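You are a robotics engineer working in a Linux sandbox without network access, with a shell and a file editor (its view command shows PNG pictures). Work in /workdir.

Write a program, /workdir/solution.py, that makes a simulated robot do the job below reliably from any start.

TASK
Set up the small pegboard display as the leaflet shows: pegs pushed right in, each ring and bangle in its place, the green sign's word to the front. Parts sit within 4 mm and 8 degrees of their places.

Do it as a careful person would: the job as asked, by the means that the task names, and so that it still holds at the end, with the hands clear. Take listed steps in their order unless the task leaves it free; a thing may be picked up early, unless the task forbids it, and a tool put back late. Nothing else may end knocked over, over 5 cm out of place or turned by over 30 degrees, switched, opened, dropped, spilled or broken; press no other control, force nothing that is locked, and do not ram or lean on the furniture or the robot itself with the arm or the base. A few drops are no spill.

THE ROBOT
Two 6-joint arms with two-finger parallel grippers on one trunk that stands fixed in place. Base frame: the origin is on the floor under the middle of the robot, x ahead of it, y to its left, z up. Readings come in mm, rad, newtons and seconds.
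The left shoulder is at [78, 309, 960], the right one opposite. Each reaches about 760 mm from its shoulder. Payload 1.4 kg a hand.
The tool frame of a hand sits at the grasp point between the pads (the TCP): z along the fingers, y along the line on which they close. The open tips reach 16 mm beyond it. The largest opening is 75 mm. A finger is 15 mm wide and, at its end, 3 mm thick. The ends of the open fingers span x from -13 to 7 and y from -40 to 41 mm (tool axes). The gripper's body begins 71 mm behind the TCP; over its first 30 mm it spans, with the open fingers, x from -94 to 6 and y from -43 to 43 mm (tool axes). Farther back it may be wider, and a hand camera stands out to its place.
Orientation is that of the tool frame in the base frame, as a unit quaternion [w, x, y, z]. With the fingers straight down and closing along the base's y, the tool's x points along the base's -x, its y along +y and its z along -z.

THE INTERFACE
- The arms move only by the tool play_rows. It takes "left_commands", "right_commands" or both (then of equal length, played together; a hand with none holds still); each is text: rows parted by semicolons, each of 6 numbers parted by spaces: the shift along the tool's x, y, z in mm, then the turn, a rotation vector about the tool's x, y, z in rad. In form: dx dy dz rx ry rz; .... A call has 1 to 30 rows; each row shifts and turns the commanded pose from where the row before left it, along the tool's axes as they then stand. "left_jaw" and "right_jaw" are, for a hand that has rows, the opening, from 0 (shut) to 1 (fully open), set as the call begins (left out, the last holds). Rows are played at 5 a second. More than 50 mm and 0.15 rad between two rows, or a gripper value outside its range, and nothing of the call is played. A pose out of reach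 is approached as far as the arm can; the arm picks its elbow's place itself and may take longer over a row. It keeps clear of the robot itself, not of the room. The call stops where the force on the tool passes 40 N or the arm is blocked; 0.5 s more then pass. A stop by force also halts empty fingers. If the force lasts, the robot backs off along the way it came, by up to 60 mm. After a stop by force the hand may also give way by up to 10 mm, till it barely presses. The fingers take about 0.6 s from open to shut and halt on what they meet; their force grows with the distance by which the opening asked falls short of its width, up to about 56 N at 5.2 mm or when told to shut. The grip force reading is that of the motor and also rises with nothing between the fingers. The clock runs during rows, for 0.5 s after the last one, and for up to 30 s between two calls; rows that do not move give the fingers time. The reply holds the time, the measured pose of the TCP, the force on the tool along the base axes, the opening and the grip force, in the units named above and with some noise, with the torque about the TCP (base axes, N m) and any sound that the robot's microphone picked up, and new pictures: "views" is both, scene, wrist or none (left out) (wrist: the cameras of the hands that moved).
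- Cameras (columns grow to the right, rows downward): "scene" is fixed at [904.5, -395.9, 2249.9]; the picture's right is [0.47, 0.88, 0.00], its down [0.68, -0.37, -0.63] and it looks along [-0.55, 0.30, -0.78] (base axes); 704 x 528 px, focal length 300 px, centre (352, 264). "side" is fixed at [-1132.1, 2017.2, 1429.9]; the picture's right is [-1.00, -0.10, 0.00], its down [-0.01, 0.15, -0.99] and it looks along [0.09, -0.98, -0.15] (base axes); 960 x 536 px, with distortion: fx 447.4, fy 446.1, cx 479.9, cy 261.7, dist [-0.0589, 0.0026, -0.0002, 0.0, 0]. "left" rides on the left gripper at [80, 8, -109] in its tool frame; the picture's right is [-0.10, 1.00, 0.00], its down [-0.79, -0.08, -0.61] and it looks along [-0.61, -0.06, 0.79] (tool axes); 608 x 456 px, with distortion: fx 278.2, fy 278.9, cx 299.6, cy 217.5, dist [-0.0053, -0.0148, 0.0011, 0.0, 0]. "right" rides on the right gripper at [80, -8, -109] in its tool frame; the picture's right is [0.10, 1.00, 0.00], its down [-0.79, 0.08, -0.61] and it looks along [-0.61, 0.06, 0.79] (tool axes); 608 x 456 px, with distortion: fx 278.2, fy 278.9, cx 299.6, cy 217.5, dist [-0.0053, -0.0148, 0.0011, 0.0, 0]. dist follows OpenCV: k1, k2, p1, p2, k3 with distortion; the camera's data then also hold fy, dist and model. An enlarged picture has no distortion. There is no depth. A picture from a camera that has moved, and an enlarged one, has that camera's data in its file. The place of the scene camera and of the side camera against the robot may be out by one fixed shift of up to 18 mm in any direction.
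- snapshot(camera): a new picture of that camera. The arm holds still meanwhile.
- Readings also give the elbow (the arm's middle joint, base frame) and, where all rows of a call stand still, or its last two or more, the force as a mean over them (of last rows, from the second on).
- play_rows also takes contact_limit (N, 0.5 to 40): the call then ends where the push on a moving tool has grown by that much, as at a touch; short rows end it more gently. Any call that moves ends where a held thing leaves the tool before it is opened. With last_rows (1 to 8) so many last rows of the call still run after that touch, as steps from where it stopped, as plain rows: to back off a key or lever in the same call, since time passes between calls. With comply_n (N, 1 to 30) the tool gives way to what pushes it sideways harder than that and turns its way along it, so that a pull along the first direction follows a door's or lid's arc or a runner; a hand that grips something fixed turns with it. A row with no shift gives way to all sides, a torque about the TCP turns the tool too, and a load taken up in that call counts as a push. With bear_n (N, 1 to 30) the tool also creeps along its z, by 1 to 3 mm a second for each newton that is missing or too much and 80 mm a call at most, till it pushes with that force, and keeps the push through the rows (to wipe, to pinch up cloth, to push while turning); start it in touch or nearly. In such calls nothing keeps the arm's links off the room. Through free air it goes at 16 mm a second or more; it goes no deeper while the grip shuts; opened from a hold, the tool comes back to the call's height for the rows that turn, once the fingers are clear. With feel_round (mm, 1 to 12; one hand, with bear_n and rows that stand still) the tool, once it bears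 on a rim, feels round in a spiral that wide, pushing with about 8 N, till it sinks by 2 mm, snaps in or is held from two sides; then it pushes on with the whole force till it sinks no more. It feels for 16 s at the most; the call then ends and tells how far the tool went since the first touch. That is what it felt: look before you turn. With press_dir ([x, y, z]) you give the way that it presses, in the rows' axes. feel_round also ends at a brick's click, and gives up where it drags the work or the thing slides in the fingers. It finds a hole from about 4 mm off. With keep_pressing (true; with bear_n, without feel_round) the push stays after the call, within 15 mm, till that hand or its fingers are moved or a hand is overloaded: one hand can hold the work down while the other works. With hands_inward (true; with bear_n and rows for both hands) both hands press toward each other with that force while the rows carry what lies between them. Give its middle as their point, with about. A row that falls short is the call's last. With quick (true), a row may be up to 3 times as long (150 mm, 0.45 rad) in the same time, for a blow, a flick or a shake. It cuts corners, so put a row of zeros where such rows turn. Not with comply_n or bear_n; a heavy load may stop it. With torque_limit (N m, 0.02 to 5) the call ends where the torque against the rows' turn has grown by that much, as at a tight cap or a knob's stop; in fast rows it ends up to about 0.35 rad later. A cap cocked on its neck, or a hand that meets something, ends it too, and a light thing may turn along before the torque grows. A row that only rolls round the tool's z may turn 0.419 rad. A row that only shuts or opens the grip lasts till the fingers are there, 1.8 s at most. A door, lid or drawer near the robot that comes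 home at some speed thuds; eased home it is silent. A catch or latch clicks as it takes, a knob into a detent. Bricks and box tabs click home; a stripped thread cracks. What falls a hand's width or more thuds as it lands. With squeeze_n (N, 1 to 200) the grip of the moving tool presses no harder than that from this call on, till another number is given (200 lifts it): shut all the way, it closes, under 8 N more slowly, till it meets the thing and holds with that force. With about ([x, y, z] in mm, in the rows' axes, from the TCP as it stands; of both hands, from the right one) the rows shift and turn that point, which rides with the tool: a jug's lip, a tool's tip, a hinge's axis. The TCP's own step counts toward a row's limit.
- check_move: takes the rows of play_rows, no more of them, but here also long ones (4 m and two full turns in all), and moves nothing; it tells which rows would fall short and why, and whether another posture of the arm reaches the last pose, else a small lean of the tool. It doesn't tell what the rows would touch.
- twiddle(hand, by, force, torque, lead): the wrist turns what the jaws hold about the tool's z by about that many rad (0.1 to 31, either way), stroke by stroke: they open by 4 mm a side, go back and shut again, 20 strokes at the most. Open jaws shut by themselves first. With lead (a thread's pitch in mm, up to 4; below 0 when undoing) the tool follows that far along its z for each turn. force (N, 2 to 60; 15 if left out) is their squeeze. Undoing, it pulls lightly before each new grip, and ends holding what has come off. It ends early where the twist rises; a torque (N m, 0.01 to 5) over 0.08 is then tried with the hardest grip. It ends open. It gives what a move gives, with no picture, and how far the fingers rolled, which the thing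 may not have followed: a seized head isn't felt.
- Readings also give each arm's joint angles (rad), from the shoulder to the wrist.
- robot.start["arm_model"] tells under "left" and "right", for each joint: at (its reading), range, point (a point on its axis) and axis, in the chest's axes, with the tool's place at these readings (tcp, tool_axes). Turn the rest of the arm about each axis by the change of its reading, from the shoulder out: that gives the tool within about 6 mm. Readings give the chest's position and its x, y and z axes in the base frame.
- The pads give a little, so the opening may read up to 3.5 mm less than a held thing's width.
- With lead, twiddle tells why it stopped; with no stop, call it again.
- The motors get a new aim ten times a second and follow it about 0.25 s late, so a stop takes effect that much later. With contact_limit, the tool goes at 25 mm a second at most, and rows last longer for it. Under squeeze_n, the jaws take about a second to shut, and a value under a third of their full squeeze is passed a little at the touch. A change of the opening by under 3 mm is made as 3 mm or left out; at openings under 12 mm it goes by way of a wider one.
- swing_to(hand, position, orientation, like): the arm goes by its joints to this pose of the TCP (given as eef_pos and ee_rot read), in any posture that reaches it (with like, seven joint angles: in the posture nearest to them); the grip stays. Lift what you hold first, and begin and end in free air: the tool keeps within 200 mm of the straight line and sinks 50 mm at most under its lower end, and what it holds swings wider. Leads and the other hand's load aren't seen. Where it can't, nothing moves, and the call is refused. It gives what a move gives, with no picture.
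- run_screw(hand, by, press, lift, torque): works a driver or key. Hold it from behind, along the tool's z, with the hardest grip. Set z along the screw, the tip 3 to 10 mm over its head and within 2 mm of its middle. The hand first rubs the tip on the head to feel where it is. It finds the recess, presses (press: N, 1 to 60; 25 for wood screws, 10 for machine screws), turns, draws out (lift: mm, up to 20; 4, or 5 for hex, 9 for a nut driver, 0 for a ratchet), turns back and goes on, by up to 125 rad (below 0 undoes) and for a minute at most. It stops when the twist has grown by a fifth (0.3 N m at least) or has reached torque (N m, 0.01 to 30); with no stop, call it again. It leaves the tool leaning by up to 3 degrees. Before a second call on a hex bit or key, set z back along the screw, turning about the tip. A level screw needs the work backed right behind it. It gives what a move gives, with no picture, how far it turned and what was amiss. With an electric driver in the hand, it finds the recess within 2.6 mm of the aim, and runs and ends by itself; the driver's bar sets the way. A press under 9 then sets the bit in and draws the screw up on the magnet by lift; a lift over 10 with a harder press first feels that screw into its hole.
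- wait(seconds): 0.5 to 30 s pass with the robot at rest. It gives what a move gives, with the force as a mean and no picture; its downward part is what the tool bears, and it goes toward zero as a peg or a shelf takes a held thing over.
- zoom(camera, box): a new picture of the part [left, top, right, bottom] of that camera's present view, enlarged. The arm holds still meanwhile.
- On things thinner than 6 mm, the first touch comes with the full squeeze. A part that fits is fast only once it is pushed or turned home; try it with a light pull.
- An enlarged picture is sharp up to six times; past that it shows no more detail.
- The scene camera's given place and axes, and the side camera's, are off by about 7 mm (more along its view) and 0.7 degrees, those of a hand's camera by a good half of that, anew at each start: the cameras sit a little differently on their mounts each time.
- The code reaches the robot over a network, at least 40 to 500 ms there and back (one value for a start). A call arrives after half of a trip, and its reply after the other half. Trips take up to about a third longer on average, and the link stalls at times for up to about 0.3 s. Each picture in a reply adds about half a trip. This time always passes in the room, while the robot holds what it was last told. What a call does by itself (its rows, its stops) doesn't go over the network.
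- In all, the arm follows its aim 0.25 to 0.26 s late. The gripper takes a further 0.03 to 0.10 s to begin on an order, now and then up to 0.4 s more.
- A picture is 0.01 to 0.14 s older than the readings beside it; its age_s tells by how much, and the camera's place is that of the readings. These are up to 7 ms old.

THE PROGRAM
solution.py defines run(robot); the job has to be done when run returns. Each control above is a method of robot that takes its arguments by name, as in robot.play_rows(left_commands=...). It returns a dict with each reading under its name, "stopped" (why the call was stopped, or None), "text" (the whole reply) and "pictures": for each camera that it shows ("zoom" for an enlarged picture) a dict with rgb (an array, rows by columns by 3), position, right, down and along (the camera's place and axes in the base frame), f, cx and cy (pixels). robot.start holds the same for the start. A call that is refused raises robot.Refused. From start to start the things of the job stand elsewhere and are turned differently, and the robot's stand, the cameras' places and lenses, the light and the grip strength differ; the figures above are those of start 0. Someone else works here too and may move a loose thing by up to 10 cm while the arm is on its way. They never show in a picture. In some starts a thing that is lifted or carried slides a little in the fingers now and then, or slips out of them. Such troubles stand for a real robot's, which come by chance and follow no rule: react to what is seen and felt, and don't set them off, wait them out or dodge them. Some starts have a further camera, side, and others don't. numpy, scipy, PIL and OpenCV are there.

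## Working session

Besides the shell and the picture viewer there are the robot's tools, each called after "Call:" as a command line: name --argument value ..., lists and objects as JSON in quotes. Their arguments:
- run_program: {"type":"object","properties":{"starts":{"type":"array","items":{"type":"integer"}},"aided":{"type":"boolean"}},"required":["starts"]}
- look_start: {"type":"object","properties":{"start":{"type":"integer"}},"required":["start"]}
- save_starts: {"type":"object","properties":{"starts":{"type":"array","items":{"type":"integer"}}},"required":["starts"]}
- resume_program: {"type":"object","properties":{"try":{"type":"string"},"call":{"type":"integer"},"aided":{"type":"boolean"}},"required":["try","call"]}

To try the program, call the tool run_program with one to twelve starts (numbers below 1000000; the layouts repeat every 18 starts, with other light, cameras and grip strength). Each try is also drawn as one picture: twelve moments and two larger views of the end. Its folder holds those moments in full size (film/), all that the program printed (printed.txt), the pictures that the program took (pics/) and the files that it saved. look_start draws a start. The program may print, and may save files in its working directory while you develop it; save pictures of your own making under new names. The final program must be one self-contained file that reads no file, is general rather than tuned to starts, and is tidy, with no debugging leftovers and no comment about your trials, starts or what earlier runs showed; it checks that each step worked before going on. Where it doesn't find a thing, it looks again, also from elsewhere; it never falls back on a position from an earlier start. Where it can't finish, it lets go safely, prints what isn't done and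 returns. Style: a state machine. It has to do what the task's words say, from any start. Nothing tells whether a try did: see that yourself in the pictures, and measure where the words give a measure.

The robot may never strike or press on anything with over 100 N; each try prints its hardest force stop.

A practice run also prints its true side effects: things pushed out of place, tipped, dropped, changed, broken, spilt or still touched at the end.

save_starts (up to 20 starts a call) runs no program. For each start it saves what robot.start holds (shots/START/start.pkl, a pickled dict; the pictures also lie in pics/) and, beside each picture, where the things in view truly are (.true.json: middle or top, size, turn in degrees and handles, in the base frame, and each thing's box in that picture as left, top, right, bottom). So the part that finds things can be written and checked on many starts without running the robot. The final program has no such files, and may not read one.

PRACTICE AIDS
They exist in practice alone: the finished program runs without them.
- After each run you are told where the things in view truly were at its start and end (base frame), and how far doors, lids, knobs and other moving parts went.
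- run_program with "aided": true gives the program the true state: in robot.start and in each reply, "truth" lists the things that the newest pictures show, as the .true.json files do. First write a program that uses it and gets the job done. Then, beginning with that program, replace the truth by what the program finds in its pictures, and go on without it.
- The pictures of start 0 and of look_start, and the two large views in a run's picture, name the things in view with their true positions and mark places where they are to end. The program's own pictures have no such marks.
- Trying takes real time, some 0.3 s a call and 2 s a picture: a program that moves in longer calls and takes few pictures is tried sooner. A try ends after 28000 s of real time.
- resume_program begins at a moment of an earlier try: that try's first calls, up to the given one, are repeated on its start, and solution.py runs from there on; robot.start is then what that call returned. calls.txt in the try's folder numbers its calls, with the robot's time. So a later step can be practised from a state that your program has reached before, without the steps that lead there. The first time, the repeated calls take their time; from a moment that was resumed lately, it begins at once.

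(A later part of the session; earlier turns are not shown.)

```bash
cd /workdir; sed -n 331,610p dev/core.py
```

```text
        return read + self.bias + self.effort(read) / STIFFNESS

    @property
    def lag(self):
        """How far the command lies beyond what holds the joints where they are."""
        return inverse(self.stand, self.command) - self.aim(self.read)

    @property
    def q(self):
        return self.read + self.error(self.read, self.way)

    @property
    def pose(self):
        return forward(self.base, self.q)

    def to_read(self, q, way=0.0):
        return q - self.error(q, way)

    def solve(self, T):
        return inverse(self.base, T)

    def room(self, q):
        """How far true joint angles q are from the limits, which hold for the readings."""
        return slack(self.to_read(q))

    def clearances(self, q, solids, gap=None, load=None):
        """Distances (mm) of the arm and what it holds from the table, the trunk, its own shoulder and each solid."""
        balls = hand_balls(self.gap if gap is None else gap)
        centres, radii = arm_balls(self.base, q, np.vstack([balls, self.load if load is None else load]))
        table, others = (centres[..., 2] - radii).min(-1) - TABLE + 3, distances(centres, radii, solids)
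        centres, radii = arm_balls(self.stand, self.to_read(q), balls)
        own = np.linalg.norm(centres[..., 10:, None, :] - centres[..., None, :2, :], axis=-1) - radii[10:, None] - radii[:2]
        robot = [table, least_distance(centres[..., 4:, :], radii[4:] + 14 * (radii[4:] > 35), TRUNK), own.min((-1, -2))]
        return np.concatenate([np.stack(robot, -1), others], -1)

    def clearance(self, q, solids, gap=None, load=None):
        return self.clearances(q, solids, gap, load).min(-1)

    def apart(self, q, gap=None, load=None, other=None):
        """Least distance from the other arm."""
        load = self.load if load is None else load
        mine, r = arm_balls(self.base, q, np.vstack([hand_balls(self.gap if gap is None else gap), load]))
        o = self.other
        theirs, s = arm_balls(o.base, o.q if other is None else other, np.vstack([hand_balls(o.gap), o.load]))
        square = (mine ** 2).sum(-1)[..., None] + (theirs ** 2).sum(-1) - 2 * mine @ theirs.T
        return (np.sqrt(np.maximum(square, 0)) - r[:, None] - s).min((-1, -2))

    def route(self, goal, solids, margin=18.0, upright=None):
        """A free way through joint space to the goal, as a list of corners."""
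        start = self.q

        def free(q):
            return np.c_[self.clearances(q, solids), self.apart(q) - 15]

        ends = np.array([start, goal])
        near = free(ends) - 2
        if upright is not None:
            least_upright = min(0.9, (forward(self.base, ends)[:, 2, :3] @ upright).min() - 0.05)

        def advance(a, b):
            """The farthest free point on the straight way from a to b."""
            line = np.linspace(a, b, int(np.abs(b - a).max() / 0.025) + 2)
            for first in range(1, len(line), 24):
                q = line[first:first + 24]
                need = np.minimum(margin, (near + 60 * np.abs(q[:, None] - ends).max(-1, keepdims=True)).min(1))
                barred = np.any(free(q) < need, 1)
                if upright is not None:
                    barred |= forward(self.base, q)[:, 2, :3] @ upright < least_upright
                if barred.any():
                    return line[max(first + barred.argmax() - 3, 0)]
            return b

        def grow(tree, aim):
            way = min(tree, key=lambda w: np.linalg.norm((w[-1] - aim) * SWEEP))
            tree.append(way + [advance(way[-1], aim)])
            return tree[-1]

        def shortened(way):
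            """Leaves out the corners that are not needed."""
            if len(way) < 3:
                return way
            k = next(k for k in range(len(way) - 1, 0, -1) if k == 1 or advance(way[0], way[k]) is way[k])
            return way[:1] + shortened(way[k:])

        if advance(start, goal) is goal:
            return [goal]
        random = np.random.default_rng(self.routes)
        trees, self.routes = [[[start]], [[goal]]], self.routes + 1
        for spread in np.geomspace(0.15, 1.0, 24):
            vias = start + (goal - start) * random.uniform(0, 1, (60, 1)) + random.normal(0, spread, (60, 6))
            shifted = np.tile(forward(self.base, ends), (30, 1, 1))
            shifted[:, :3, 3] += random.normal((-50, 0, 120), 150, (60, 3)) * (spread + 0.15)
            vias = random.permutation(np.vstack([vias, self.solve(shifted)]))
            vias = vias[(self.room(vias) > 0.05) & (free(vias).min(1) > margin + 2)]
            for k, via in enumerate(vias[:30]):
                out = grow(trees[k % 2], via)
                back = grow(trees[1 - k % 2], out[-1])
                if back[-1] is out[-1]:
                    way = (out + back[-2::-1])[::1 - 2 * (k % 2)]
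                    halves = [q for a, b in zip(way, way[1:]) for q in (a, (a + b) / 2)]
                    return shortened(halves + [goal])[1:]
            margin = max(margin - 0.5, 10.0)
        raise Trouble("no free way for the %s arm" % self.name)

    def rows(self, commands):
        """Text rows that take the commanded pose through the given commanded joint angles."""
        text, self.played = [], [self.command]
        for T in forward(self.stand, np.clip(commands, LOW + 0.004, HIGH - 0.004)):
            step = inv(self.command) @ T
            row = np.r_[step[:3, 3].round(3), log(step[:3, :3]).round(6)]
            self.command = self.command @ pose(rot(row[3:]), row[:3])
            self.played.append(self.command)
            text.append(" ".join("%.6f" % v for v in row))
        return "; ".join(text)

    def spaced(self, commands, step, start=None):
        """Commanded joint angles, evenly spaced so that no row is longer than the step."""
        path = [inverse(self.stand, self.command) if start is None else start]
        for q in commands:
            path += list(np.linspace(path[-1], q, int(np.abs(q - path[-1]).max() / 0.01) + 2)[1:])
        path = np.array(path)
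        T = forward(self.stand, path)
        travel = np.linalg.norm(np.diff(T[:, :3, 3], axis=0), axis=1) / step
        swing = np.linalg.norm(np.diff(T[:, :3, :3], axis=0), axis=(1, 2)) / np.sqrt(2) / 0.12
        length = np.r_[0, np.cumsum(np.maximum(np.maximum(travel, swing), np.abs(np.diff(path, axis=0)).max(1) / 0.15))]
        n = max(1, int(np.ceil(length[-1])))
        ticks = np.arange(1, n + 1, dtype=float)
        if n > 2:
            ticks = np.r_[0.4, ticks[:-1], n - 0.5, n - 0.15, n]
        return np.stack([np.interp(ticks * length[-1] / n, length, path[:, j]) for j in range(6)], -1)

    def primed(self, commands, step):
        """Like spaced, but the first command, which takes up the slack of the joints, gets rows of its own."""
        return np.vstack([self.spaced(commands[:1], 20.0), self.spaced(commands, step, commands[0])])

    def send(self, commands, **options):
        """Plays commanded joint angles; tells whether all of them ran."""
        if "jaw" in options:
            options[self.name + "_jaw"] = float(np.clip(options.pop("jaw") / 75.0, 0, 1))
        for first in range(0, len(commands), 30):
            options[self.name + "_commands"] = self.rows(commands[first:first + 30])
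            try:
                reply = self.robot.play_rows(**options)
            except self.robot.Refused as refusal:
                self.command = self.played[0]
                raise Trouble("the %s arm refuses: %s" % (self.name, refusal))
            if not self.take(reply):
                return False
        return True

    def take(self, reply):
        self.update(reply)
        self.other.update(reply)
        self.reply = reply
        if reply["stopped"] or "reach" in reply["text"]:
            self.command, self.synchronous = forward(self.stand, self.read), False
            return False
        return True

    def synchronise(self):
        """After a stop the robot's commanded pose is known only roughly; this sets it to the one that is noted."""
        x, y, z, w = Rotation.from_matrix(self.command[:3, :3]).as_quat()
        try:
            reply = self.robot.swing_to(hand=self.name, position=self.command[:3, 3].tolist(), orientation=[w, x, y, z],
                                        like=self.reply[self.name + "_joint angles"])
        except self.robot.Refused:
            return
        self.synchronous = self.take(reply)

    def lead(self, path):
        """Commands for the start and the end of each step of a path: each joint is led in the way that it goes."""
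        way, last, commands = self.way.copy(), self.q, []
        for q in path:
            way = np.clip(way + (q - last) / 0.003, -1, 1)
            commands += [self.aim(self.to_read(end, way)) + BAND * way for end in (last, q)]
            last = q
        return commands, way

    def follow(self, path, step=35.0, learn=0.5, **options):
        """Moves through true joint angles; tells whether it got to the end without a stop."""
        dense = [self.q]
        for q in path:
            dense += list(np.linspace(dense[-1], q, int(np.abs(q - dense[-1]).max() / 0.03) + 2)[1:])
        commands, way = self.lead(dense[1:])
        before = self.read
        if not self.send(self.primed(commands, step), **options):
            return False
        sure = (np.abs(way) == 1) & (np.abs(self.read - before) > 0.01)
        self.bias += np.where(sure, learn * (self.lag - BAND * way), 0)
        self.way = np.where(sure, way, self.way)
        return True

    def line(self, goal, step=20.0, **options):
        """Moves the tool straight to a pose."""
        path = self.solve(np.array(between(self.pose, goal, 8.0, 0.05)))
        if self.room(path).min() < min(-0.02, self.room(self.q) - 0.02):
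            raise Trouble("the %s arm does not reach" % self.name)
        return self.follow(path, step, **options)

    def go(self, goal, solids, step=40.0, **options):
        """Moves by a free way to a pose or to true joint angles."""
        goal = self.solve(goal) if np.ndim(goal) == 2 else np.asarray(goal, float)
        if self.room(goal) < -0.02:
            raise Trouble("the %s arm does not reach" % self.name)
        self.escape(solids)
        if not self.follow(self.route(goal, solids, **options), step) or self.short_of(forward(self.base, goal)):
            raise Trouble("the %s arm was held up on its way" % self.name)
        if not self.synchronous and self.clearance(self.q, solids) > 15:
            self.synchronise()

    def short_of(self, goal):
        return np.linalg.norm(self.pose[:3, 3] - goal[:3, 3]) > 28

    def escape(self, solids):
        """Steps straight away from what the arm is touching or nearly touching."""
        for _ in range(4):
            T = self.pose
            ways = unit(np.array([UP, -T[:3, 2], UP - T[:3, 2], (-1, 0, 0), (-1, 0, 1), (0, 1, 1), (0, -1, 1), (1, 0, 1)]))
            q = self.solve(np.array([[moved(T, d * way) for d in (0, 5, 10, 16)] for way in ways]))
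            free = np.minimum(self.clearance(q, solids), 12) - 100 * (self.room(q) < min(0, self.room(self.q)) - 0.01)
            k = int(free.sum(1).argmax())
            if free[k, 0] > 3 or free[k, -1] < free[k, 0] + 2 or not self.line(moved(T, 16 * ways[k]), 8.0):
                return

    def rest(self, rows=0, **options):
        """Takes the lead off all joints, so that friction holds the arm where it is, and waits for some rows."""
        return self.send(list(self.spaced([self.aim(self.read)], 10.0)) + [self.aim(self.read)] * rows, **options)

    def settle(self, goal, point=(0, 0, 0), tolerance=0.7, lever=40.0, weights=None, tries=14):
        """Nudges single joints until a point of the tool is where the goal pose has it."""
        scale = np.diag([1, 1, 1, lever, lever, lever])
        if weights is not None:
            scale[:3, :3] = weights
        extra, misses = np.full(6, -0.002), []
        for _ in range(tries):
            T = self.pose
            here = apply(T, point)
            miss = scale @ np.r_[apply(goal, point) - here, log(goal[:3, :3] @ T[:3, :3].T)]
            misses.append(np.linalg.norm(miss))
            if misses[-1] < tolerance or (len(misses) > 4 and min(misses[-4:]) > max(0.8 * misses[-5], 2.0)):
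                break
            rows = scale @ jacobian(self.base, self.q, here)
            choices = []
            for mask in SUBSETS:
                step = np.zeros(6)
                step[mask] = np.linalg.lstsq(rows[:, mask], miss, rcond=None)[0]
                noise = (0.0012 * np.linalg.norm(rows[:, mask])) ** 2
                choices.append((np.sum((miss - rows @ step) ** 2) + 0.5 * noise + 1e3 * step @ step, step))
            step = min(choices, key=lambda c: c[0])[1]
            way, before = np.sign(step), self.read
            backlash = self.error(before, np.where(way == 0, self.way, way)) - self.error(before, self.way)
            commands = [self.aim(before + part - backlash) + way * (BAND + extra) for part in (0, step)]
            if not self.send(self.primed(commands, 10.0)):
                return np.inf
            went = (self.read - before) * way
            short = np.abs(step - backlash) - went
            extra += np.where(way != 0, np.clip(np.where(went < 0.0005, 0.002, 0.5 * short), -0.002, 0.003), 0)
            self.bias += np.where((way != 0) & (went > 0.001), 0.25 * (self.lag - BAND * way), 0)
        else:
            T = self.pose
            miss = scale @ np.r_[apply(goal, point) - apply(T, point), log(goal[:3, :3] @ T[:3, :3].T)]
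        return np.linalg.norm(miss)

    def grip(self, gap, squeeze=200, rows=5):
        """Sets the fingers while the arm stands still."""
        self.rest(rows, jaw=gap, squeeze_n=squeeze)


SUBSETS = [np.array([bool(n >> j & 1) for j in range(6)]) for n in range(1, 64)]


def camera_pose(picture):
    axes = np.array([picture["right"], picture["down"], picture["along"]]).T
    return pose(Rotation.from_matrix(axes).as_matrix(), picture["position"])
```

```bash
cd /workdir; sed -n 1,370p dev/plan.py
```

```text
from find import *
from collections import Counter
#BEGIN


# ---------------------------------------------------------------- the things on the bench

SEAT = shift(8.25, 0, 106.5)
PEG_HOLES = [(3, 0), (3, 2), (2, 4), (0, 0), (0, 2), (0, 4)]
BANGLE_HOLES = {"orange": (0, 0), "teal": (0, 2), "pink": (0, 4), "purple": (2, 4)}
LYING = turn("y", 90)
SHELF_PLACE = shift(-35.5, 45, -44)
RECESSES = [shift(0, y, 28.5) for y in (36, -36)]
RING_PLACE = shift(z=10.0)
SIGN_PLACE = shift(z=125.8)


def peg_place(hole):
    return pose(p=HOLES[hole]) @ shift(x=-30.5) @ LYING


def bangle_place(colour):
    return pose(p=HOLES[BANGLE_HOLES[colour]]) @ shift(-35.5, 0, -25) @ LYING


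class Thing:
    """A part of the kit. It rides on its carrier, which is an arm or another thing, or lies on the bench."""

    def __init__(self, kind, T):
        self.kind, self.carrier, self.local = kind, None, T
        self.shape, self.colour = KINDS[kind][:2]
        self.family = "bangle" if self.shape is BANGLE else kind
        self.grip, self.seen, self.tried, self.visited = None, 0, Counter(), []

    @property
    def pose(self):
        return self.local if self.carrier is None else self.carrier.pose @ self.local

    @property
    def holder(self):
        return self.carrier if isinstance(self.carrier, Arm) else None

    @property
    def toppled(self):
        return self.kind != "peg" and self.carrier is None and self.pose[2, 2] < 0.7

    @property
    def righting(self):
        """Whether the thing has fallen over, or is held as it was taken up after that."""
        return self.toppled or (self.holder is not None and self.grip in RIGHTING.get(self.family, ()))

    def put(self, T, carrier=None):
        self.carrier, self.local = carrier, T if carrier is None else inv(carrier.pose) @ T

    def held_by(self):
        """The grip as it has been measured."""
        return Grip(inv(self.local), self.grip.opening, self.grip.width, places=self.grip.places)

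    def solids(self, T=None):
        T = self.pose if T is None else T
        slices = {"peg": [(0, 7.2, 39), (-35, 9, 4)], "cone": [(-14, 14, 10), (5, 11.6, 9), (19, 6.5, 5)]}
        if self.kind in slices:
            return [Can(T @ shift(z=z), (r, r, h)) for z, r, h in slices[self.kind]]
        return [(Can if isinstance(self.shape, Turned) else Box)(T, self.shape.half)]

    def screens(self):
        """Solids that follow the thing's outline closely."""
        if self.kind == "cone":
            return [Can(self.pose @ shift(z=z), (r, r, 8)) for z, r in ((-16, 13.5), (0, 8.7), (16, 5.5))]
        if self.kind == "peg":
            return self.solids()
        if isinstance(self.shape, Turned):
            return [Can(self.pose, self.shape.half).bored(self.shape.bore)]
        return [Box(self.pose, self.shape.half - 1)]

    def balls(self, T=None):
        T = self.pose if T is None else T
        return Box(T, self.shape.half).balls(max(self.shape.half.min(), self.shape.half.max() / 7, 9.0))

    def likes(self, step=15):
        """Turns that leave the thing as it is."""
        if isinstance(self.shape, Turned):
            return np.array([turn("z", a) for a in range(0, 360, step)])
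        return np.array([FLAT, turn("z", 180)] if self.kind in ("board", "shelf") else [FLAT])


class Clutter:
    """Unknown things beside the mat: a flat-topped mound, steep-sided or sloping, over a mask of the bench."""
    ORIGIN = np.array([100.0, -700.0])
    GRID = ground(100, 1100, -700, 700, 4.0, TABLE)

    def __init__(self, mask, height, slope):
        inside, outside = (cv2.distanceTransform(np.uint8(m), cv2.DIST_L2, 5) * 4 for m in (mask, ~mask))
        self.away, self.top, self.slope = np.minimum(outside, 1e3) - inside, TABLE + height, np.radians(slope)
        self.low, self.high = np.array([0, -2e3, 0]), np.array([2e3, 2e3, self.top])

    def distance(self, points):
        cell = np.clip(((points[..., :2] - self.ORIGIN) / 4).round().astype(int), 0, np.array(self.away.shape) - 1)
        side = self.away[cell[..., 0], cell[..., 1]] * np.sin(self.slope) + (points[..., 2] - TABLE) * np.cos(self.slope)
        return np.maximum(side, points[..., 2] - self.top)


class Bench:
    """What is known of the work place. The things are listed in the order in which they are mounted."""

    def __init__(self, things, views):
        self.things = things
        self.foot, self.board, self.shelf, self.sign = (self.all(k)[0] for k in ("foot", "board", "shelf", "sign"))
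        self.put_in_order()
        self.racked = B = self.board.pose
        self.rack = Box(moved(turn("z", yaw_of(B)), [*apply(B, [0, 0, -100])[:2], TABLE + 20]), (44, 63, 21))
        self.cradle = self.cradle_under([peg.pose for peg in self.all("peg")])
        mat = votes(matted, Clutter.GRID, views, self.screens()) > 0.3
        for solid in self.solids(clutter=False):
            mat |= solid.distance(Clutter.GRID + 8 * UP) < (22 if solid.half.max() > 60 else 12)
        rest = cv2.morphologyEx(np.uint8(~mat), cv2.MORPH_OPEN, np.ones((4, 4), np.uint8))
        patches = cv2.connectedComponents(cv2.erode(1 - rest, np.ones((3, 3), np.uint8)), connectivity=4)[1]
        bench = patches == patches[tuple(np.int32((self.foot.pose[:2, 3] - Clutter.ORIGIN) / 4))]
        rest = cv2.dilate(np.uint8(bench), np.ones((3, 3), np.uint8)) == 0
        behind = Clutter.GRID[..., 0] > self.foot.pose[0, 3] + 70
        self.clutter = [Clutter(rest, 28, 90), Clutter(rest & behind, 230, 65)]

    def put_in_order(self):
        """The pegs nearest the display go first, before the upper ones hang over them."""
        pegs = sorted(self.all("peg"), key=lambda peg: -peg.pose[:2, 3] @ (1, 0.35))
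        cones, rings = (sorted(self.all(kind), key=lambda thing: -thing.pose[1, 3]) for kind in ("cone", "ring"))
        self.things = [self.foot, self.board, *pegs, self.shelf, *cones, *rings, *self.all("bangle"), self.sign]

    @staticmethod
    def cradle_under(pegs):
        axis = unit(np.median([T[:3, 2] for T in pegs], 0) * [1, 1, 0])
        frame = turn("z", np.degrees(np.arctan2(axis[1], axis[0])))
        places = apply(inv(frame), [T[:3, 3] for T in pegs])
        middle = [np.median(places[:, 0]) - 4, (places[:, 1].min() + places[:, 1].max()) / 2, TABLE + 8]
        return Box(frame @ pose(p=middle), (22, max(np.ptp(places[:, 1]) / 2 + 24, 115), 8))

    def all(self, family):
        return [t for t in self.things if t.family == family]

    def riders(self, thing):
        """The thing with all that rides on it."""
        return [thing] + [r for t in self.things if t.carrier is thing for r in self.riders(t)]

    def solids(self, *without, clutter=True):
        """All obstacles but for some things, their riders and what the hands hold."""
        skip = [r for t in list(without) + [t for t in self.things if t.holder] for r in self.riders(t)]
        found = [s for t in self.things if t not in skip for s in t.solids()]
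        return found + [self.rack, self.cradle] + (self.clutter if clutter else [])

    def screens(self, *without, size=60):
        """The robot's platform and the things from some size on, which may hide something from a camera."""
        return TRUNK[:1] + [s for t in self.things if t not in without and t.shape.half.max() > size for s in t.screens()]


# ---------------------------------------------------------------- ways to hold the things

FINGER = np.array([(6, -71), (6, 16), (-7, 16), (-21, -10), (-40, -34), (-63, -52)], float)


def section(pitch, depth):
    """Of a leaning finger: the height over the TCP and the extent of its cut at a depth above its lowest point."""
    x, _, z = apply(hand(0, pitch), np.insert(FINGER, 1, 0, axis=1)).T
    low = int(np.argmin(z))
    back = np.interp(z[low] + depth, z[low::-1], x[low::-1])
    front = np.interp(z[low] + depth, z[low:], x[low:])
    return z[low] + depth, max(back, x[low] - 16), front


class Grip:
    """A pose of the tool in a thing's frame, the opening to come with, the width to expect, and a cost."""

    def __init__(self, T, opening, width, cost=0.0, picks=True, places=True, squeeze=200):
        self.pose, self.opening, self.width, self.cost = T, opening, width, cost
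        self.picks, self.places, self.squeeze = picks, places, squeeze


def pinch(point, heading, pitch, depth):
    """The tool pose whose pads are centred on a point and reach by the depth below it."""
    height, back, front = section(pitch, depth)
    return pose(p=point) @ turn("z", heading) @ shift(-(back + front) / 2, 0, -height) @ hand(0, pitch)


def slot_depth(pitch):
    """How deep a leaning finger goes into the foot's slot before it comes near the walls."""
    return max(d for d in np.arange(3, 10, 0.25) if np.ptp(section(pitch, d)[1:]) < 15.2)


GRIPS = {
    "foot": [Grip(pinch((8.25, y, 17), h, p, slot_depth(p)), 34, 19.3, 0.6 + abs(p - 30) / 60)
             for y in (-140.3, 140.3) for h in (0, 180) for p in (0, 15, 30, 45, 52)]
    + [Grip(pinch((x, y, 11), h, p, 9), width + 12, width, abs(y) / 200 + abs(p - 30) / 60)
       for x, width in ((-31.8, 61.4), (40.1, 44.8)) for y in (0, -50, 50, -95, 95) for h in (-90, 90) for p in (15, 30, 45)],
    "board": [Grip(shift(0, y * side, 103.5) @ hand(-90 * side, p), 50, 18, (y / 35) ** 2 + abs(p - 45) / 40, side > 0)
              for side in (1, -1)
              for y, p in [(y, p) for y in (0, 12, 24, 36) for p in (30, 40, 48, 55)] + [(24, 62), (36, 62), (46, 69)]],
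    "sign": [Grip(pinch((0, y * np.sign(h), 10), h, p, 12), 48, 31.5, abs(y) / 60 + abs(p - 35) / 50)
             for y in (0, -22, -44) for h in (-90, 90) for p in (0, 20, 35, 45, 52)]
    + [Grip(pinch((0, y, 22 - depth), h, p, depth), 40, 31.5, 4 - depth / 5, places=False)
       for y in (0, -56, 56) for h in (-90, 90) for p in (10, 40) for depth in (2.2, 4.5)],
    "shelf": [Grip(pinch((0, y, 1), -90, p, 6.5), 64, 50, abs(y) / 100 + abs(p - 20) / 60, places=False)
              for y in (0, -45, 45) for p in (-15, 0, 20, 40)]
    + [Grip(pinch((0, y, 4), -90, p, 4), 57, 50, 3.0, places=False) for y in (0, -62, 62) for p in (0, 30)]
    + [Grip(shift(-8, 0, 0) @ hand(h, 90, r) @ shift(z=-8), 34, 17, abs(h) / 50, picks=False)
       for h in (0, -15, 15, -30, 30, -45, 45) for r in (-90, 90)]
    + [Grip(shift(-4, 63, 0) @ hand(h, 90, r) @ shift(z=-10), 34, 17, 1.0, picks=False)
       for h in (-75, -55, -35) for r in (-90, 90)],
    "peg": [Grip(inv(LYING) @ pinch((31.5, 0, 0), h, p, 7), 22, 9.8, abs(p) / 25 + h / 60, places=False)
            for h, p in [(0, p) for p in (-20, -10, 0, 10, 20, 30, 40)] + [(180, 10), (180, 35)]]
    + [Grip(shift(z=-34.5) @ turn("y", a) @ shift(z=-8), 30, 18, abs(a + 22) / 50, picks=False) for a in (-10, -21, -32, -43, -54)],
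    "cone": [Grip(pinch((0, 0, -14.5), 0, p, 4.5), 40, 28, abs(abs(p) - 36) / 100) for p in (-42, -39, -36, -30, -20, 15, 30, 44)]
    + [Grip(pinch((0, 0, z + 3), 0, p, 3), 34, 21 - 0.54 * z, 1.5 + z / 8, places=False, squeeze=20)
       for z, p in ((-6, 44), (-6, 50), (0, 40), (0, 47), (0, 54), (6, 44), (6, 51), (6, 58), (10, 61))],
    "ring": [Grip(pinch((0, 0, 0), 0, p, 3.2), 33, 22.7, (p + 40) / 50) for p in (-40, -38, -35, -31)]
    + [Grip(pinch((0, 0, 0), 0, p, 3.2), 36, 22.7, abs(p - 22) / 40 + max(p - 30, 0) / 10, places=False)
       for p in (-12, 0, 12, 22, 30, 37, 45)],
    "bangle": [Grip(pinch((0, y, 0), 0, p, 5), 22, 6, abs(p - 15) / 50) for y in (-34, 34) for p in (-15, 0, 15, 30, 42)],
}
# The finger tips just in front of a peg's head.
PRESSING = [Grip(shift(z=-14) @ g.pose, g.opening, 0, g.cost) for g in GRIPS["peg"] if g.places]
# For things that have fallen over.
RIGHTING = {
    "sign": [Grip(turn("y", a) @ pinch((0, y, 6), h, p, 10), width + 16, width, abs(p - 20) / 50, places=False)
             for a, width in ((90, 44.6), (180, 31.5), (270, 44.6)) for y in (-50, 50) for h in (-90, 90) for p in (0, 20, 40)],
    "shelf": [Grip(turn("y", 180) @ g.pose, g.opening, g.width, g.cost, places=False) if g.picks else g for g in GRIPS["shelf"]],
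    "cone": [Grip(shift(z=-16) @ hand(0, p) @ shift(z=-10), 40, 27.5, places=False) for p in (-69, -63, -57, 64, 70, 76)],
    "ring": [Grip(hand(0, p) @ shift(z=-12), 36, 22.7, places=False) for p in (-80, -70, 70, 80, 90)],
}
# Round things that are being righted are let go leaning on their rims, by these angles, and then fall upright.
LEANS = {"cone": (-24, -18, 18, 24), "ring": (-48, -38, 38, 48)}
ABOVE = [(0, 0, 24), (0, 0, 58)]
BACK = [(30, 0, 0), (48, 0, 22)]


class Station:
    """Where a thing lies or is to go: its poses, and the shifts by which it leaves them, the nearest first.

    The empty hand leaves by the hovers: each goes back along the fingers, toward the robot, and up.
    A thing that is put in aslant also passes through a tilt."""

    def __init__(self, poses, way, hovers=ABOVE, costs=0.0, tilt=None):
        self.poses, self.way, self.hovers = np.reshape(poses, (-1, 4, 4)), np.array(way, float), hovers
        self.costs, self.tilts = costs + np.zeros(len(self.poses)), [] if tilt is None else [tilt]

    def stops(self, tool):
        """All poses through which a tool passes, its pose at the station first."""
        return np.array([tool, *self.backed(tool)] + [T @ tool for T in [pose(p=d) for d in self.way] + self.tilts])

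    def backed(self, tool):
        """Tool poses drawn back from the thing."""
        poses = np.array([tool] * len(self.hovers))
        for T, (back, near, up) in zip(poses, self.hovers):
            T[..., :3, 3] += [-near, 0, up] - back * T[..., :3, 2]
        return poses


def lying(thing, T=None):
    """The station from which a thing is picked up."""
    T = thing.pose if T is None else T
    if thing.kind == "peg":
        place = np.maximum(T[:3, 3], [-np.inf, -np.inf, TABLE + 9.5])
        return Station(moved(turn("z", np.degrees(np.arctan2(T[1, 2], T[0, 2]))) @ LYING, place), [20 * UP, 55 * UP])
    if thing.kind == "board":
        return Station(T @ thing.likes(), [42 * UP, 52 * UP], [(0, 0, 34), (0, 10, 50)])
    return Station(T @ thing.likes(), [20 * UP, 60 * UP])


def resting(thing, T):
    """The station at which a thing is set down at T."""
    station = lying(thing, T)
    if not thing.righting or thing.kind not in LEANS:
        return station
    rims = [(shift(np.sign(a) * thing.shape.r[0], 0, thing.shape.z[0]), a) for a in LEANS[thing.kind]]
    return Station([station.poses @ rim @ turn("y", a) @ inv(rim) for rim, a in rims], station.way)


def side_of(T):
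    """1 if the display at T is turned so that the left arm reaches along its top, -1 if the right arm does."""
    return 1 if yaw_of(T) > -14 else -1


def destination(thing, T, board):
    """The station of a thing's place T in a display whose board has the given pose."""
    front, up = -board[:3, 0], board[:3, 2]
    if thing.kind == "board":
        tilt = T @ shift(z=-82) @ turn("x", -3 * side_of(T)) @ turn("y", -10) @ shift(z=117) @ inv(T)
        return Station(T, [38 * up, 50 * up + 25 * front], [(0, 0, 32), (10, 20, 42)], tilt=tilt)
    if thing.kind == "sign":
        tilt = T @ shift(z=-4) @ turn("y", -13) @ shift(z=22) @ inv(T)
        return Station(T, [20 * up, 28 * up + 20 * front], [(0, 0, 20), (10, 6, 30)], tilt=tilt)
    poses, costs = T @ thing.likes(5 if thing.holder else 15), 0.0
    if thing.kind == "ring":
        # The ring comes from the middle of the shelf, where no peg hides the cone from the camera.
        inward = board[:3, 1] * np.sign((SHELF_PLACE - inv(board) @ T)[1, 3])
        return Station(poses, [25 * up, 26 * up + 32 * front + 22 * inward], BACK)
    if thing.family == "bangle":
        # A peg droops in its hole, and so does what hangs on it.
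        poses = shift(*T[:3, 3] - UP) @ pose(rot(-0.05 * board[:3, 1])) @ shift(*-T[:3, 3]) @ poses
        poses = np.vstack([poses, poses @ turn("x", 180)])
    if thing.kind == "shelf":
        # A level hand is hard to come by, so the shelf may come down with its front edge a little higher.
        tilts, edge = np.array([0, 3, 6]), pose(board[:3, :3], T[:3, 3] - 25 * front)
        poses, costs = np.vstack([edge @ turn("y", a) @ inv(edge) @ poses for a in tilts]), np.repeat(tilts / 10, 2)
    way = {"peg": [(22, 0), (36, 14)], "shelf": [(0, 14), (14, 45)], "cone": [(0, 9), (32, 11)],
           "bangle": [(0, 9), (52, 10)]}[thing.family]
    return Station(poses, [a * front + b * up for a, b in way], BACK, costs)


def source(bench, thing):
    """The station from which a thing is taken, and the grips for that."""
    if thing.toppled:
        return lying(thing), RIGHTING[thing.family]
    if thing.carrier is None:
        return lying(thing), [g for g in GRIPS[thing.family] if g.picks]
    # The pads level a shelf that droops.
    T = pose(bench.board.pose[:3, :3], thing.pose[:3, 3] + UP) if thing.kind == "shelf" else thing.pose
    return destination(thing, T, bench.board.pose), [g for g in GRIPS[thing.family] if g.places]


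def stretch(q):
    """Cost of a nearly straight elbow, with which small moves turn out badly."""
    return 5 * np.maximum(1.05 - q[..., 2], 0) + 1.2 * np.maximum(1.35 - q[..., 2], 0)


def rate(arm, grips, station, solids, ease=0.0):
    """Cost of each grip (rows) at each pose of a station (columns); infinite where it cannot be used.

    With an ease of 1 no margins are left."""
    tools = station.poses[None] @ np.array([g.pose for g in grips])[:, None]
    costs = np.full(tools.shape[:2], np.inf)
    index = np.argwhere(arm.room(arm.solve(tools)) > 0.03 * (1 - ease))
    if not len(index):
        return costs
    tools = tools[tuple(index.T)]
    stops = station.stops(tools)
    q = arm.solve(stops)
    room = arm.room(q).min(0) + 0.035 * ease
    screens = TRUNK[:1] + [solid for solid in solids if type(solid) is Box and solid.half.max() > 115]
    blind = hidden((stops[1] @ arm.mount)[:, :3, 3], station.poses[index[:, 1], :3, 3] + [-15, 0, 8], screens)
    good = (room > 0.02) & (np.abs(q - q[0]).max((0, 2)) < 0.75)
    for opening in {g.opening for g in grips}:
        alike = np.flatnonzero(good & (np.array([g.opening for g in grips])[index[:, 0]] == opening))
        for chosen in (alike[k:k + 120] for k in range(0, len(alike), 120)):
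            free = arm.clearance(q[:, chosen], solids, opening, np.zeros((0, 4))) + 2.5 * ease
            tight = 2.5 / np.maximum(free[0] + 1.5, 0.1) + 4 / np.maximum(free[1:].min(0) + 1.5, 0.1)
            cost = 0.08 / room[chosen] + tight + 0.15 * np.abs(q[0, chosen, 5]) + stretch(q[0, chosen]) + blind[chosen]
            costs[tuple(index[chosen].T)] = np.where(free.min(0) > 0.5, cost, np.inf)
    return costs + station.costs + np.array([g.cost for g in grips])[:, None]


# ---------------------------------------------------------------- from hand to hand

def ball_gap(a, r, b, s):
    """Least distance between two sets of spheres (..., n, 3)."""
    square = (a ** 2).sum(-1)[..., None] + (b ** 2).sum(-1)[..., None, :] - 2 * a @ np.swapaxes(b, -1, -2)
    return (np.sqrt(np.maximum(square, 0)) - r[:, None] - s).min((-1, -2))


def hands_gap(gap, other_gap, other):
    """Least distance between two hands with these openings; other is the second one's pose in the first one's frame."""
    a, b = hand_balls(gap), hand_balls(other_gap)
    return ball_gap(a[:, :3], a[:, 3], apply(other, b[:, :3]), b[:, 3])


def easy_postures(arm):
    """Joint angles with much room that have the tool over the middle of the bench."""
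    q = np.random.default_rng(0).uniform(LOW + 0.25, HIGH - 0.25, (600000, 6)) * [0.6, 1, 1, 1, 1, 1]
    p = np.vstack([forward(arm.base, part)[:, :3, 3].copy() for part in np.split(q, 60)])
    q = q[np.all((p > [250, -170, 860]) & (p < [480, 170, 1080]), 1)]
    return q[arm.room(q) > 0.2]
```

```bash
cd /workdir; sed -n 371,740p dev/plan.py
```

```text
def upright_postures(arm, grip, ys):
    """Joint angles that hold the board upright over the bench."""
    poses = [moved(turn("z", yaw), [x, y, z]) for x in range(320, 600, 40) for y in ys for z in (915, 945)
             for yaw in range(0, 360, 10)]
    q = arm.solve(np.array(poses) @ grip.pose)
    return q[arm.room(q) > 0.1]


def meeting(giver, first, second, thing, solids):
    """The best way for the other hand to take a thing by the second grip: cost, the giver's posture, the thing's like."""
    taker, best = giver.other, (np.inf, None, None)
    mine, theirs = hand_balls(first.opening), hand_balls(second.opening)
    postures = upright_postures(giver, first, range(-160, 161, 40)) if thing.kind == "board" else giver.postures
    tools = forward(giver.base, postures)
    for like in thing.likes()[::2 if thing.kind == "peg" else 1]:
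        rel = inv(first.pose) @ like @ second.pose
        moments = [(first.width, second.opening, rel @ shift(z=-d)) for d in (0, 12, 25, 55)]
        moments += [(first.opening, second.width, shift(z=d) @ rel) for d in (0, 12, 25, 55)]
        apart = min(hands_gap(*moment) for moment in moments)
        if apart < 2.5:
            continue
        stops = np.array([tools @ rel, tools @ rel @ shift(z=-55)])
        q = taker.solve(stops)
        room = np.minimum(taker.room(q).min(0), giver.room(giver.solve(tools @ shift(z=-55))))
        cost = 0.15 / np.maximum(room, 1e-3) + 8 / apart + (tools[:, 2, 3] - 860) / 300 + np.abs(tools[:, 0, 3] - 380) / 300
        order = np.argsort(cost)[:150]
        order = order[(room[order] > 0.1) & (cost[order] < best[0])]
        if not len(order):
            continue
        load = thing.balls(inv(first.pose))
        free = np.minimum(giver.clearance(postures[order], solids, first.opening, load),
                          taker.clearance(q[:, order], solids, second.opening, load[:0]).min(0))
        a, r = arm_balls(giver.base, postures[order], mine)
        b, s = arm_balls(taker.base, q[0, order], theirs)
        free = np.minimum(free, np.minimum(ball_gap(a[:, :10], r[:10], b, s), ball_gap(a, r, b[:, :10], s[:10])) - 15)
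        if np.any(free > 22):
            k = order[np.argmax(free > 22)]
            best = (cost[k], postures[k], like)
    return best


# ---------------------------------------------------------------- planning a transfer

class Transfer:
    """Ways to bring a thing to a station: directly, from hand to hand, or by setting it down in between.

    The solids are those of the moment; later are those that will be there when it goes on from a rest."""

    def __init__(self, bench, arms, thing, goal, later=None, ease=0.0, final=True):
        self.bench, self.arms, self.thing, self.goal, self.ease, self.final = bench, arms, thing, goal, ease, final
        self.solids = bench.solids(thing)
        self.later = self.solids if later is None else later
        self.known = {}

    def placing(self, arm, grips):
        return np.where([[g.places or not self.final] for g in grips], rate(arm, grips, self.goal, self.later, self.ease), np.inf)

    def handing(self, arm, grip):
        """The best handover to a grip that places the thing: cost, the giver's posture, the taker's grip, its like."""
        seconds = [g for g in GRIPS[self.thing.family] if (self.thing.righting if g.picks else self.final)]
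        if arm not in self.known:
            self.known[arm] = self.placing(arm.other, seconds).min(1) + self.wear(arm.other, seconds) if seconds else []
        costs, best = self.known[arm], (np.inf, None, None, None)
        for k in np.argsort(costs):
            if costs[k] + 1.5 < best[0]:
                cost, posture, like = meeting(arm, grip, seconds[k], self.thing, self.later)
                if cost + costs[k] < best[0]:
                    best = (cost + costs[k], posture, seconds[k], like)
        return best

    def wear(self, arm, grips):
        """Grips that have been tried on the thing give way to others."""
        return np.array([0.5 * self.thing.tried[arm, grip] for grip in grips])

    def onward(self, arm, grips, spent):
        """Cost of finishing from each grip without setting the thing down; hopeless ones are left out."""
        costs = self.placing(arm, grips).min(1)
        for k in np.argsort(spent):
            if np.isinf(costs[k]) and spent[k] + 3 < np.min(spent + costs):
                costs[k] = self.handing(arm, grips[k])[0] + 1
        return costs

    def going_on(self, poses, solids):
        """For each of some poses on the bench: the cost of taking the thing up there, and that of also mounting it."""
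        stations, grips = [lying(self.thing, T) for T in poses], [g for g in GRIPS[self.thing.family] if g.picks]
        station = Station([s.poses for s in stations], stations[0].way, stations[0].hovers)
        picks = [rate(arm, grips, station, solids).reshape(len(grips), len(poses), -1).min(2) for arm in self.arms]
        whole = [costs + self.onward(arm, grips, costs.min(1))[:, None] for arm, costs in zip(self.arms, picks)]
        return np.min(picks, (0, 1)), np.min(whole, (0, 1))

    def by_rest(self, keep_out=None):
        """The transfer to a free place on the bench; each place has the cost of going on from there.

        A place from which it cannot go on, or at which it cannot stay, may still bring it nearer to a good one.
        Places at which it has been before give way to others."""
        thing, foot = self.thing, self.bench.foot.pose
        spots = free_spots(thing, self.solids + self.later + (keep_out or []), foot)
        if not spots:
            raise Trouble("there is no free place for the %s" % thing.kind)

        def distances(poses, places):
            return np.linalg.norm(np.array(poses)[:, None, :3, 3] - np.reshape(places, (-1, 3)), axis=2)

        def staleness(poses):
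            return 3.0 * np.sum(distances(poses, thing.visited) < 35, 1)

        def detour(poses, costs):
            return 7 + staleness(poses) + np.min(costs + distances(poses, np.array(spots)[:, :3, 3]) / 60, 1)

        picks, costs = self.going_on(spots, self.later)
        costs = np.minimum(costs + staleness(spots), picks + detour(spots, np.minimum(costs + staleness(spots), 25)))
        if keep_out:
            passing = free_spots(thing, self.solids, foot)
            spots, costs = spots + passing, np.r_[costs, self.going_on(passing, self.solids)[0] + detour(passing, costs)]
        stations = [resting(thing, T) for T in spots]
        rests = Station([s.poses for s in stations], stations[0].way, stations[0].hovers, np.repeat(costs, len(stations[0].poses)))
        return Transfer(self.bench, self.arms, thing, rests, ease=self.ease, final=False)

    def can_take(self):
        start, grips = source(self.bench, self.thing)
        return any(np.isfinite(rate(arm, grips, start, self.solids, self.ease).min()) for arm in self.arms)

    def pick(self):
        """The best first grip: cost, arm, grip and the number of the thing's pose."""
        (start, grips), best = source(self.bench, self.thing), (np.inf, None, None, None)
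        for arm in self.arms:
            picks = rate(arm, grips, start, self.solids, self.ease)
            spent = picks.min(1) + self.wear(arm, grips)
            if np.isinf(spent.min()) or any(t.holder is arm for t in self.bench.things):
                continue
            costs = spent + self.onward(arm, grips, spent)
            k = int(np.argmin(costs))
            if costs[k] < best[0]:
                best = (costs[k], arm, grips[k], int(picks[k].argmin()))
        return best


def free_spots(thing, solids, foot):
    """Poses on the free mat, spread over the part of the bench that the arms reach."""
    way, height = (LYING, 9.0) if thing.kind == "peg" else (FLAT, KINDS[thing.kind][2][0][1])
    yaws = {"sign": (90, 65, 115, 0, 180), "shelf": (90, 45, 135, 0), "peg": (0,)}.get(thing.kind, (0,))
    grid = ground(230, 720, -460, 480, 14.0, TABLE + height).reshape(-1, 3)
    spots = []
    for yaw in yaws:
        balls = thing.balls(turn("z", yaw) @ way)
        free = least_distance(grid[:, None] + balls[:, :3], balls[:, 3], solids)
        ahead = Box(foot @ shift(x=-160), (110, 130, 100)).distance(grid) < 0
        cost = np.where(free > 9, 40 / np.maximum(free, 1) + ahead + np.linalg.norm(grid - thing.pose[:3, 3], axis=1) / 500, np.inf)
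        for _ in range(100 // len(yaws)):
            k = int(np.argmin(cost))
            if np.isinf(cost[k]):
                break
            spots.append(moved(turn("z", yaw) @ way, grid[k]))
            cost[np.linalg.norm(grid - grid[k], axis=1) < 41] = np.inf
    return sorted(spots, key=lambda T: T[1, 3])


# ---------------------------------------------------------------- where the foot has to stand

RIM = np.array([(x, y, 0) for x in np.linspace(-62.5, 62.5, 9) for y in np.linspace(-150, 150, 21)
                if abs(x) > 62 or abs(y) > 149])
# The cost of moving a thing aside, and the cost of taking it up from which on it counts as shut in.
BOTHER, SHUT_IN = {"sign": 2.5, "shelf": 2.0, "peg": 5.0}, 3.5


def spot_of(T):
    return np.array([T[0, 3], T[1, 3], yaw_of(T)])


def standing(spots):
    """Poses of the foot at spots (x, y, yaw in degrees)."""
    x, y, a = np.moveaxis(np.asarray(spots, float), -1, 0)
    c, s, o = np.cos(np.radians(a)), np.sin(np.radians(a)), 0 * a
    return np.stack([c, -s, o, x, s, c, o, y, o, o, o + 1, o + TABLE + 17, o, o, o, o + 1], -1).reshape(a.shape + (4, 4))


def spot_gap(a, b):
    return np.r_[b[:2] - a[:2], (b[2] - a[2] + 180) % 360 - 180]


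def sweep(a, b):
    """Spots on the straight way from a to b, both included."""
    way = spot_gap(a, b)
    return a + np.linspace(0, way, int(max(np.linalg.norm(way[:2]) / 8, abs(way[2]) / 3)) + 2)


def drifted(F):
    """Where the foot may get to while the board is worked into its slot."""
    return F @ shift(-11, 8 * side_of(F)) @ turn("z", 1.5 * side_of(F))


def display(bench, F):
    """The things in the leaflet's order, each with its place when the foot stands at F."""
    B = F @ SEAT
    return ([(bench.board, B)] + [(peg, B @ peg_place(hole)) for peg, hole in zip(bench.all("peg"), PEG_HOLES)]
            + [(bench.shelf, B @ SHELF_PLACE)]
            + [(cone, B @ SHELF_PLACE @ T) for cone, T in zip(bench.all("cone"), RECESSES)]
            + [(ring, B @ SHELF_PLACE @ T @ RING_PLACE) for ring, T in zip(bench.all("ring"), RECESSES)]
            + [(t, B @ bangle_place(t.kind)) for t in bench.all("bangle")] + [(bench.sign, B @ SIGN_PLACE)])


def board_grips(bench, arm):
    """The grips by which an arm has the board, or can lift it from its rack, or else can take it over."""
    if bench.board.holder is arm:
        return [bench.board.held_by()]
    costs = rate(arm, GRIPS["board"], lying(bench.board), []).min(1)
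    lifting = [g for g, cost in zip(GRIPS["board"], costs) if g.picks and np.isfinite(cost)]
    return lifting if lifting and not bench.board.holder else [g for g in GRIPS["board"] if not g.picks]


def later(bench, feet, thing, gone=()):
    """The solids that will be there when a thing's turn comes, for some poses that the foot may then have."""
    earlier = bench.things[:bench.things.index(thing)]
    mounted = [(t, T) for F in feet for t, T in [(bench.foot, F)] + display(bench, F) if t in earlier]
    return [s for t, T in mounted for s in t.solids(T)] + bench.solids(thing, *earlier, *gone)


def taking(bench, arms, F, thing, gone=()):
    """Cost of taking a thing up when its turn comes, if the board is put into the foot at F."""
    solids = later(bench, [F, drifted(F)], thing, gone)
    return min(rate(arm, source(bench, thing)[1], lying(thing), solids).min() for arm in arms)


def awkwardness(bench, arms, F, gone=()):
    """Cost of building the display with the foot at F: for the parts that are hard to mount and those it shuts in."""
    total, loose = 0.0, bench.things[2:]
    hard = [bench.board, bench.shelf, *bench.all("cone"), *bench.all("ring"), bench.all("bangle")[-1], bench.sign]
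    for thing in hard[::-1]:
        grips, users, feet = [g for g in GRIPS[thing.family] if g.places], arms, [F, drifted(F)]
        if thing is bench.board:
            users, feet = [arm for arm in arms if arm.sign == side_of(F)], [F]
            grips = board_grips(bench, users[0])
        costs = []
        for S in feet:
            station, solids = destination(thing, dict(display(bench, S))[thing], S @ SEAT), later(bench, [S], thing, loose)
            costs.append(min(rate(arm, grips, station, solids).min() for arm in users))
        total += max(costs) * {"board": 1.0, "sign": 1.0, "cone": 0.3, "ring": 0.3}.get(thing.kind, 0.6)
        if np.isinf(total):
            return total
    for thing in loose:
        if thing not in gone and Box(F, FOOT.half).distance(thing.pose[:3, 3]) < 130:
            total += BOTHER.get(thing.kind, 1.2) * np.clip((taking(bench, arms, F, thing, gone) - 1.5) / (SHUT_IN - 1.5), 0, 1)
    return total


def reach_costs(bench, lead, spots):
    """For many spots of the foot: how near sign, board, cone and shelf are to the limits of the arms' reach."""
    total, F = np.zeros(len(spots)), standing(spots[0])
    for thing, T, grips, users in (
            (bench.sign, SIGN_PLACE, GRIPS["sign"], [lead]), (bench.board, FLAT, board_grips(bench, lead), [lead]),
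            (bench.all("cone")[0], SHELF_PLACE @ RECESSES[lead.sign > 0], GRIPS["cone"][:2], [lead]),
            (bench.shelf, SHELF_PLACE, GRIPS["shelf"], [lead, lead.other])):
        station, left = destination(thing, F @ SEAT @ T, F @ SEAT), np.isfinite(total)
        grips = [g for g in grips if g.places]
        tools = station.poses[None] @ np.array([g.pose for g in grips])[:, None]
        stops = (standing(spots[left]) @ inv(F))[:, None, None, None] @ station.stops(tools)[[0, 1, -2, -1]]
        costs = []
        for arm in users:
            q = arm.solve(stops)
            room = slack(q - arm.offset).min(1) - 0.04
            cost = 0.12 / np.abs(room) + stretch(q[:, 0]) + station.costs + np.array([[g.cost] for g in grips])
            costs.append(np.where(room > 0, cost, np.inf).min((1, 2), initial=np.inf))
        total[left] += np.min(costs, 0)
    return total


def in_the_way(bench, gaps, margin, gone=()):
    """Cost of clearing each of many ways of the foot, and which ways each thing blocks.

    gaps tells the distances of the ways from a list of solids."""
    fixed = gaps([bench.rack, bench.cradle] + bench.clutter[:1] + bench.board.solids())
    cost = np.where(fixed > margin - 4, 6 / np.maximum(fixed, 1), np.inf)
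    blockers = {}
    for thing in bench.things[2:]:
        if thing not in gone:
            gap = gaps(thing.solids())
            blockers[thing] = gap < margin
            cost += np.where(gap < margin, BOTHER.get(thing.kind, 1.2), 0.3 * (gap < 20))
    return cost, blockers


def rim_gaps(ways):
    """Gives the least distances from some solids that the foot has on each of some ways of spots."""
    T = standing(ways)
    points = (RIM @ np.swapaxes(T[..., :3, :3], -1, -2) + T[..., None, :3, 3] - 11 * UP).reshape(len(ways), -1, 3)
    return lambda solids: least_distance(points, np.zeros(points.shape[1]), solids)


def slide_gaps(start, goals):
    return rim_gaps(start + (goals - start)[:, None] * np.linspace(0.15, 1, 7)[:, None])


def turning_place(bench, here):
    """The best spot for turning the foot round, and the things that are in the way of that."""
    spots = np.array([(x, y, here[2]) for x in np.arange(500, 680, 6.0) for y in here[1] + np.arange(-150, 151, 10.0)])
    middles, slides = standing(spots)[:, None, :3, 3] - 11 * UP, slide_gaps(here, spots)

    def gaps(solids):
        return np.minimum(slides(solids), np.min([s.distance(middles)[:, 0] for s in solids], 0) - np.hypot(62.5, 150))

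    cost, blockers = in_the_way(bench, gaps, 12)
    cost += np.linalg.norm(spots[:, :2] - here[:2], axis=1) / 150 + np.abs(spots[:, 0] - 560) / 60
    k = int(np.argmin(cost))
    if np.isinf(cost[k]):
        raise Trouble("there is no room to turn the foot round")
    return spots[k], [t for t in blockers if blockers[t][k]]


def foot_plan(bench, lead, reluctance):
    """The spots through which to slide the foot so that an arm can take the lead in building the display.

    There are none if sliding gains less than the reluctance; where no place will do, the result is None."""
    arms, start = [lead, lead.other], spot_of(bench.foot.pose)
    corners, gone = [], []
    if abs(start[2]) > 75:
        centre, gone = turning_place(bench, start)
        start = np.r_[centre[:2], 24.0 * lead.sign]
        corners = [centre, start]
    goals = np.array([(x, y, a * lead.sign) for x in np.arange(476, 680, 8.0) for y in start[1] + np.arange(-135, 136, 15.0)
                      for a in np.arange(-4, 45, 4.0) if side_of(turn("z", a * lead.sign)) == lead.sign])
    reach = np.concatenate([reach_costs(bench, lead, part) for part in np.array_split(goals, 20)])
    if np.isinf(reach).all():
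        return None
    goals, reach = goals[np.isfinite(reach)], reach[np.isfinite(reach)]
    cost, blockers = in_the_way(bench, slide_gaps(start, goals), 10, gone)
    cost += np.linalg.norm((goals - start) / [150, 150, 60], axis=1)
    best, promise = (np.inf if corners else awkwardness(bench, arms, bench.foot.pose) - reluctance, []), cost + reach
    for _ in range(45):
        if np.isinf(promise.min(initial=np.inf)):
            break
        k = int(np.argmin(promise))
        moved_off = gone + [t for t in blockers if blockers[t][k]]
        total = cost[k] + awkwardness(bench, arms, standing(goals[k]), moved_off)
        best = min(best, (total, corners + [goals[k]]), key=lambda b: b[0])
        # The next trials go elsewhere, the more so the worse this one is.
        nearness = np.exp(-np.sum(((goals - goals[k]) / [14, 28, 6]) ** 2, 1))
        promise += nearness * (0.3 + (min(total - best[0], 3) if np.isfinite(total) else 3))
        promise[k] = np.inf
    return best[1] if np.isfinite(best[0]) else None


def stroke(bench, arms, way):
    """The arm and grip that slide the foot farthest along a way of spots, and how many of the spots that takes."""
    solids, grips, feet = bench.solids(bench.foot), GRIPS["foot"], standing(way)
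    best = (np.inf, None, None, 0)
    for arm in [a for a in arms if not any(t.holder is a for t in bench.things)]:
        starts = rate(arm, grips, Station(feet[0], [0 * UP]), solids)[:, 0]
        for grip, cost in zip(grips, starts):
            if np.isinf(cost):
                continue
            tools = feet @ grip.pose
            q = arm.solve(np.array([tools, shift(z=26) @ tools, shift(z=58) @ tools]))
            room = arm.room(q).min(0)
            good = (room > 0.04) & (arm.clearance(q, solids, grip.opening).min(0) > 4)
            good[1:] &= np.abs(np.diff(q[0], axis=0)).max(1) < 0.25
            n = int(np.argmin(np.r_[good, False]))
            if n > 1:
                cost += 0.08 / room[:n].min() + (2 + 5 * (1 - n / len(way))) * (n < len(way))
                best = min(best, (cost, arm, grip, n), key=lambda b: b[0])
    return best[1:]
```

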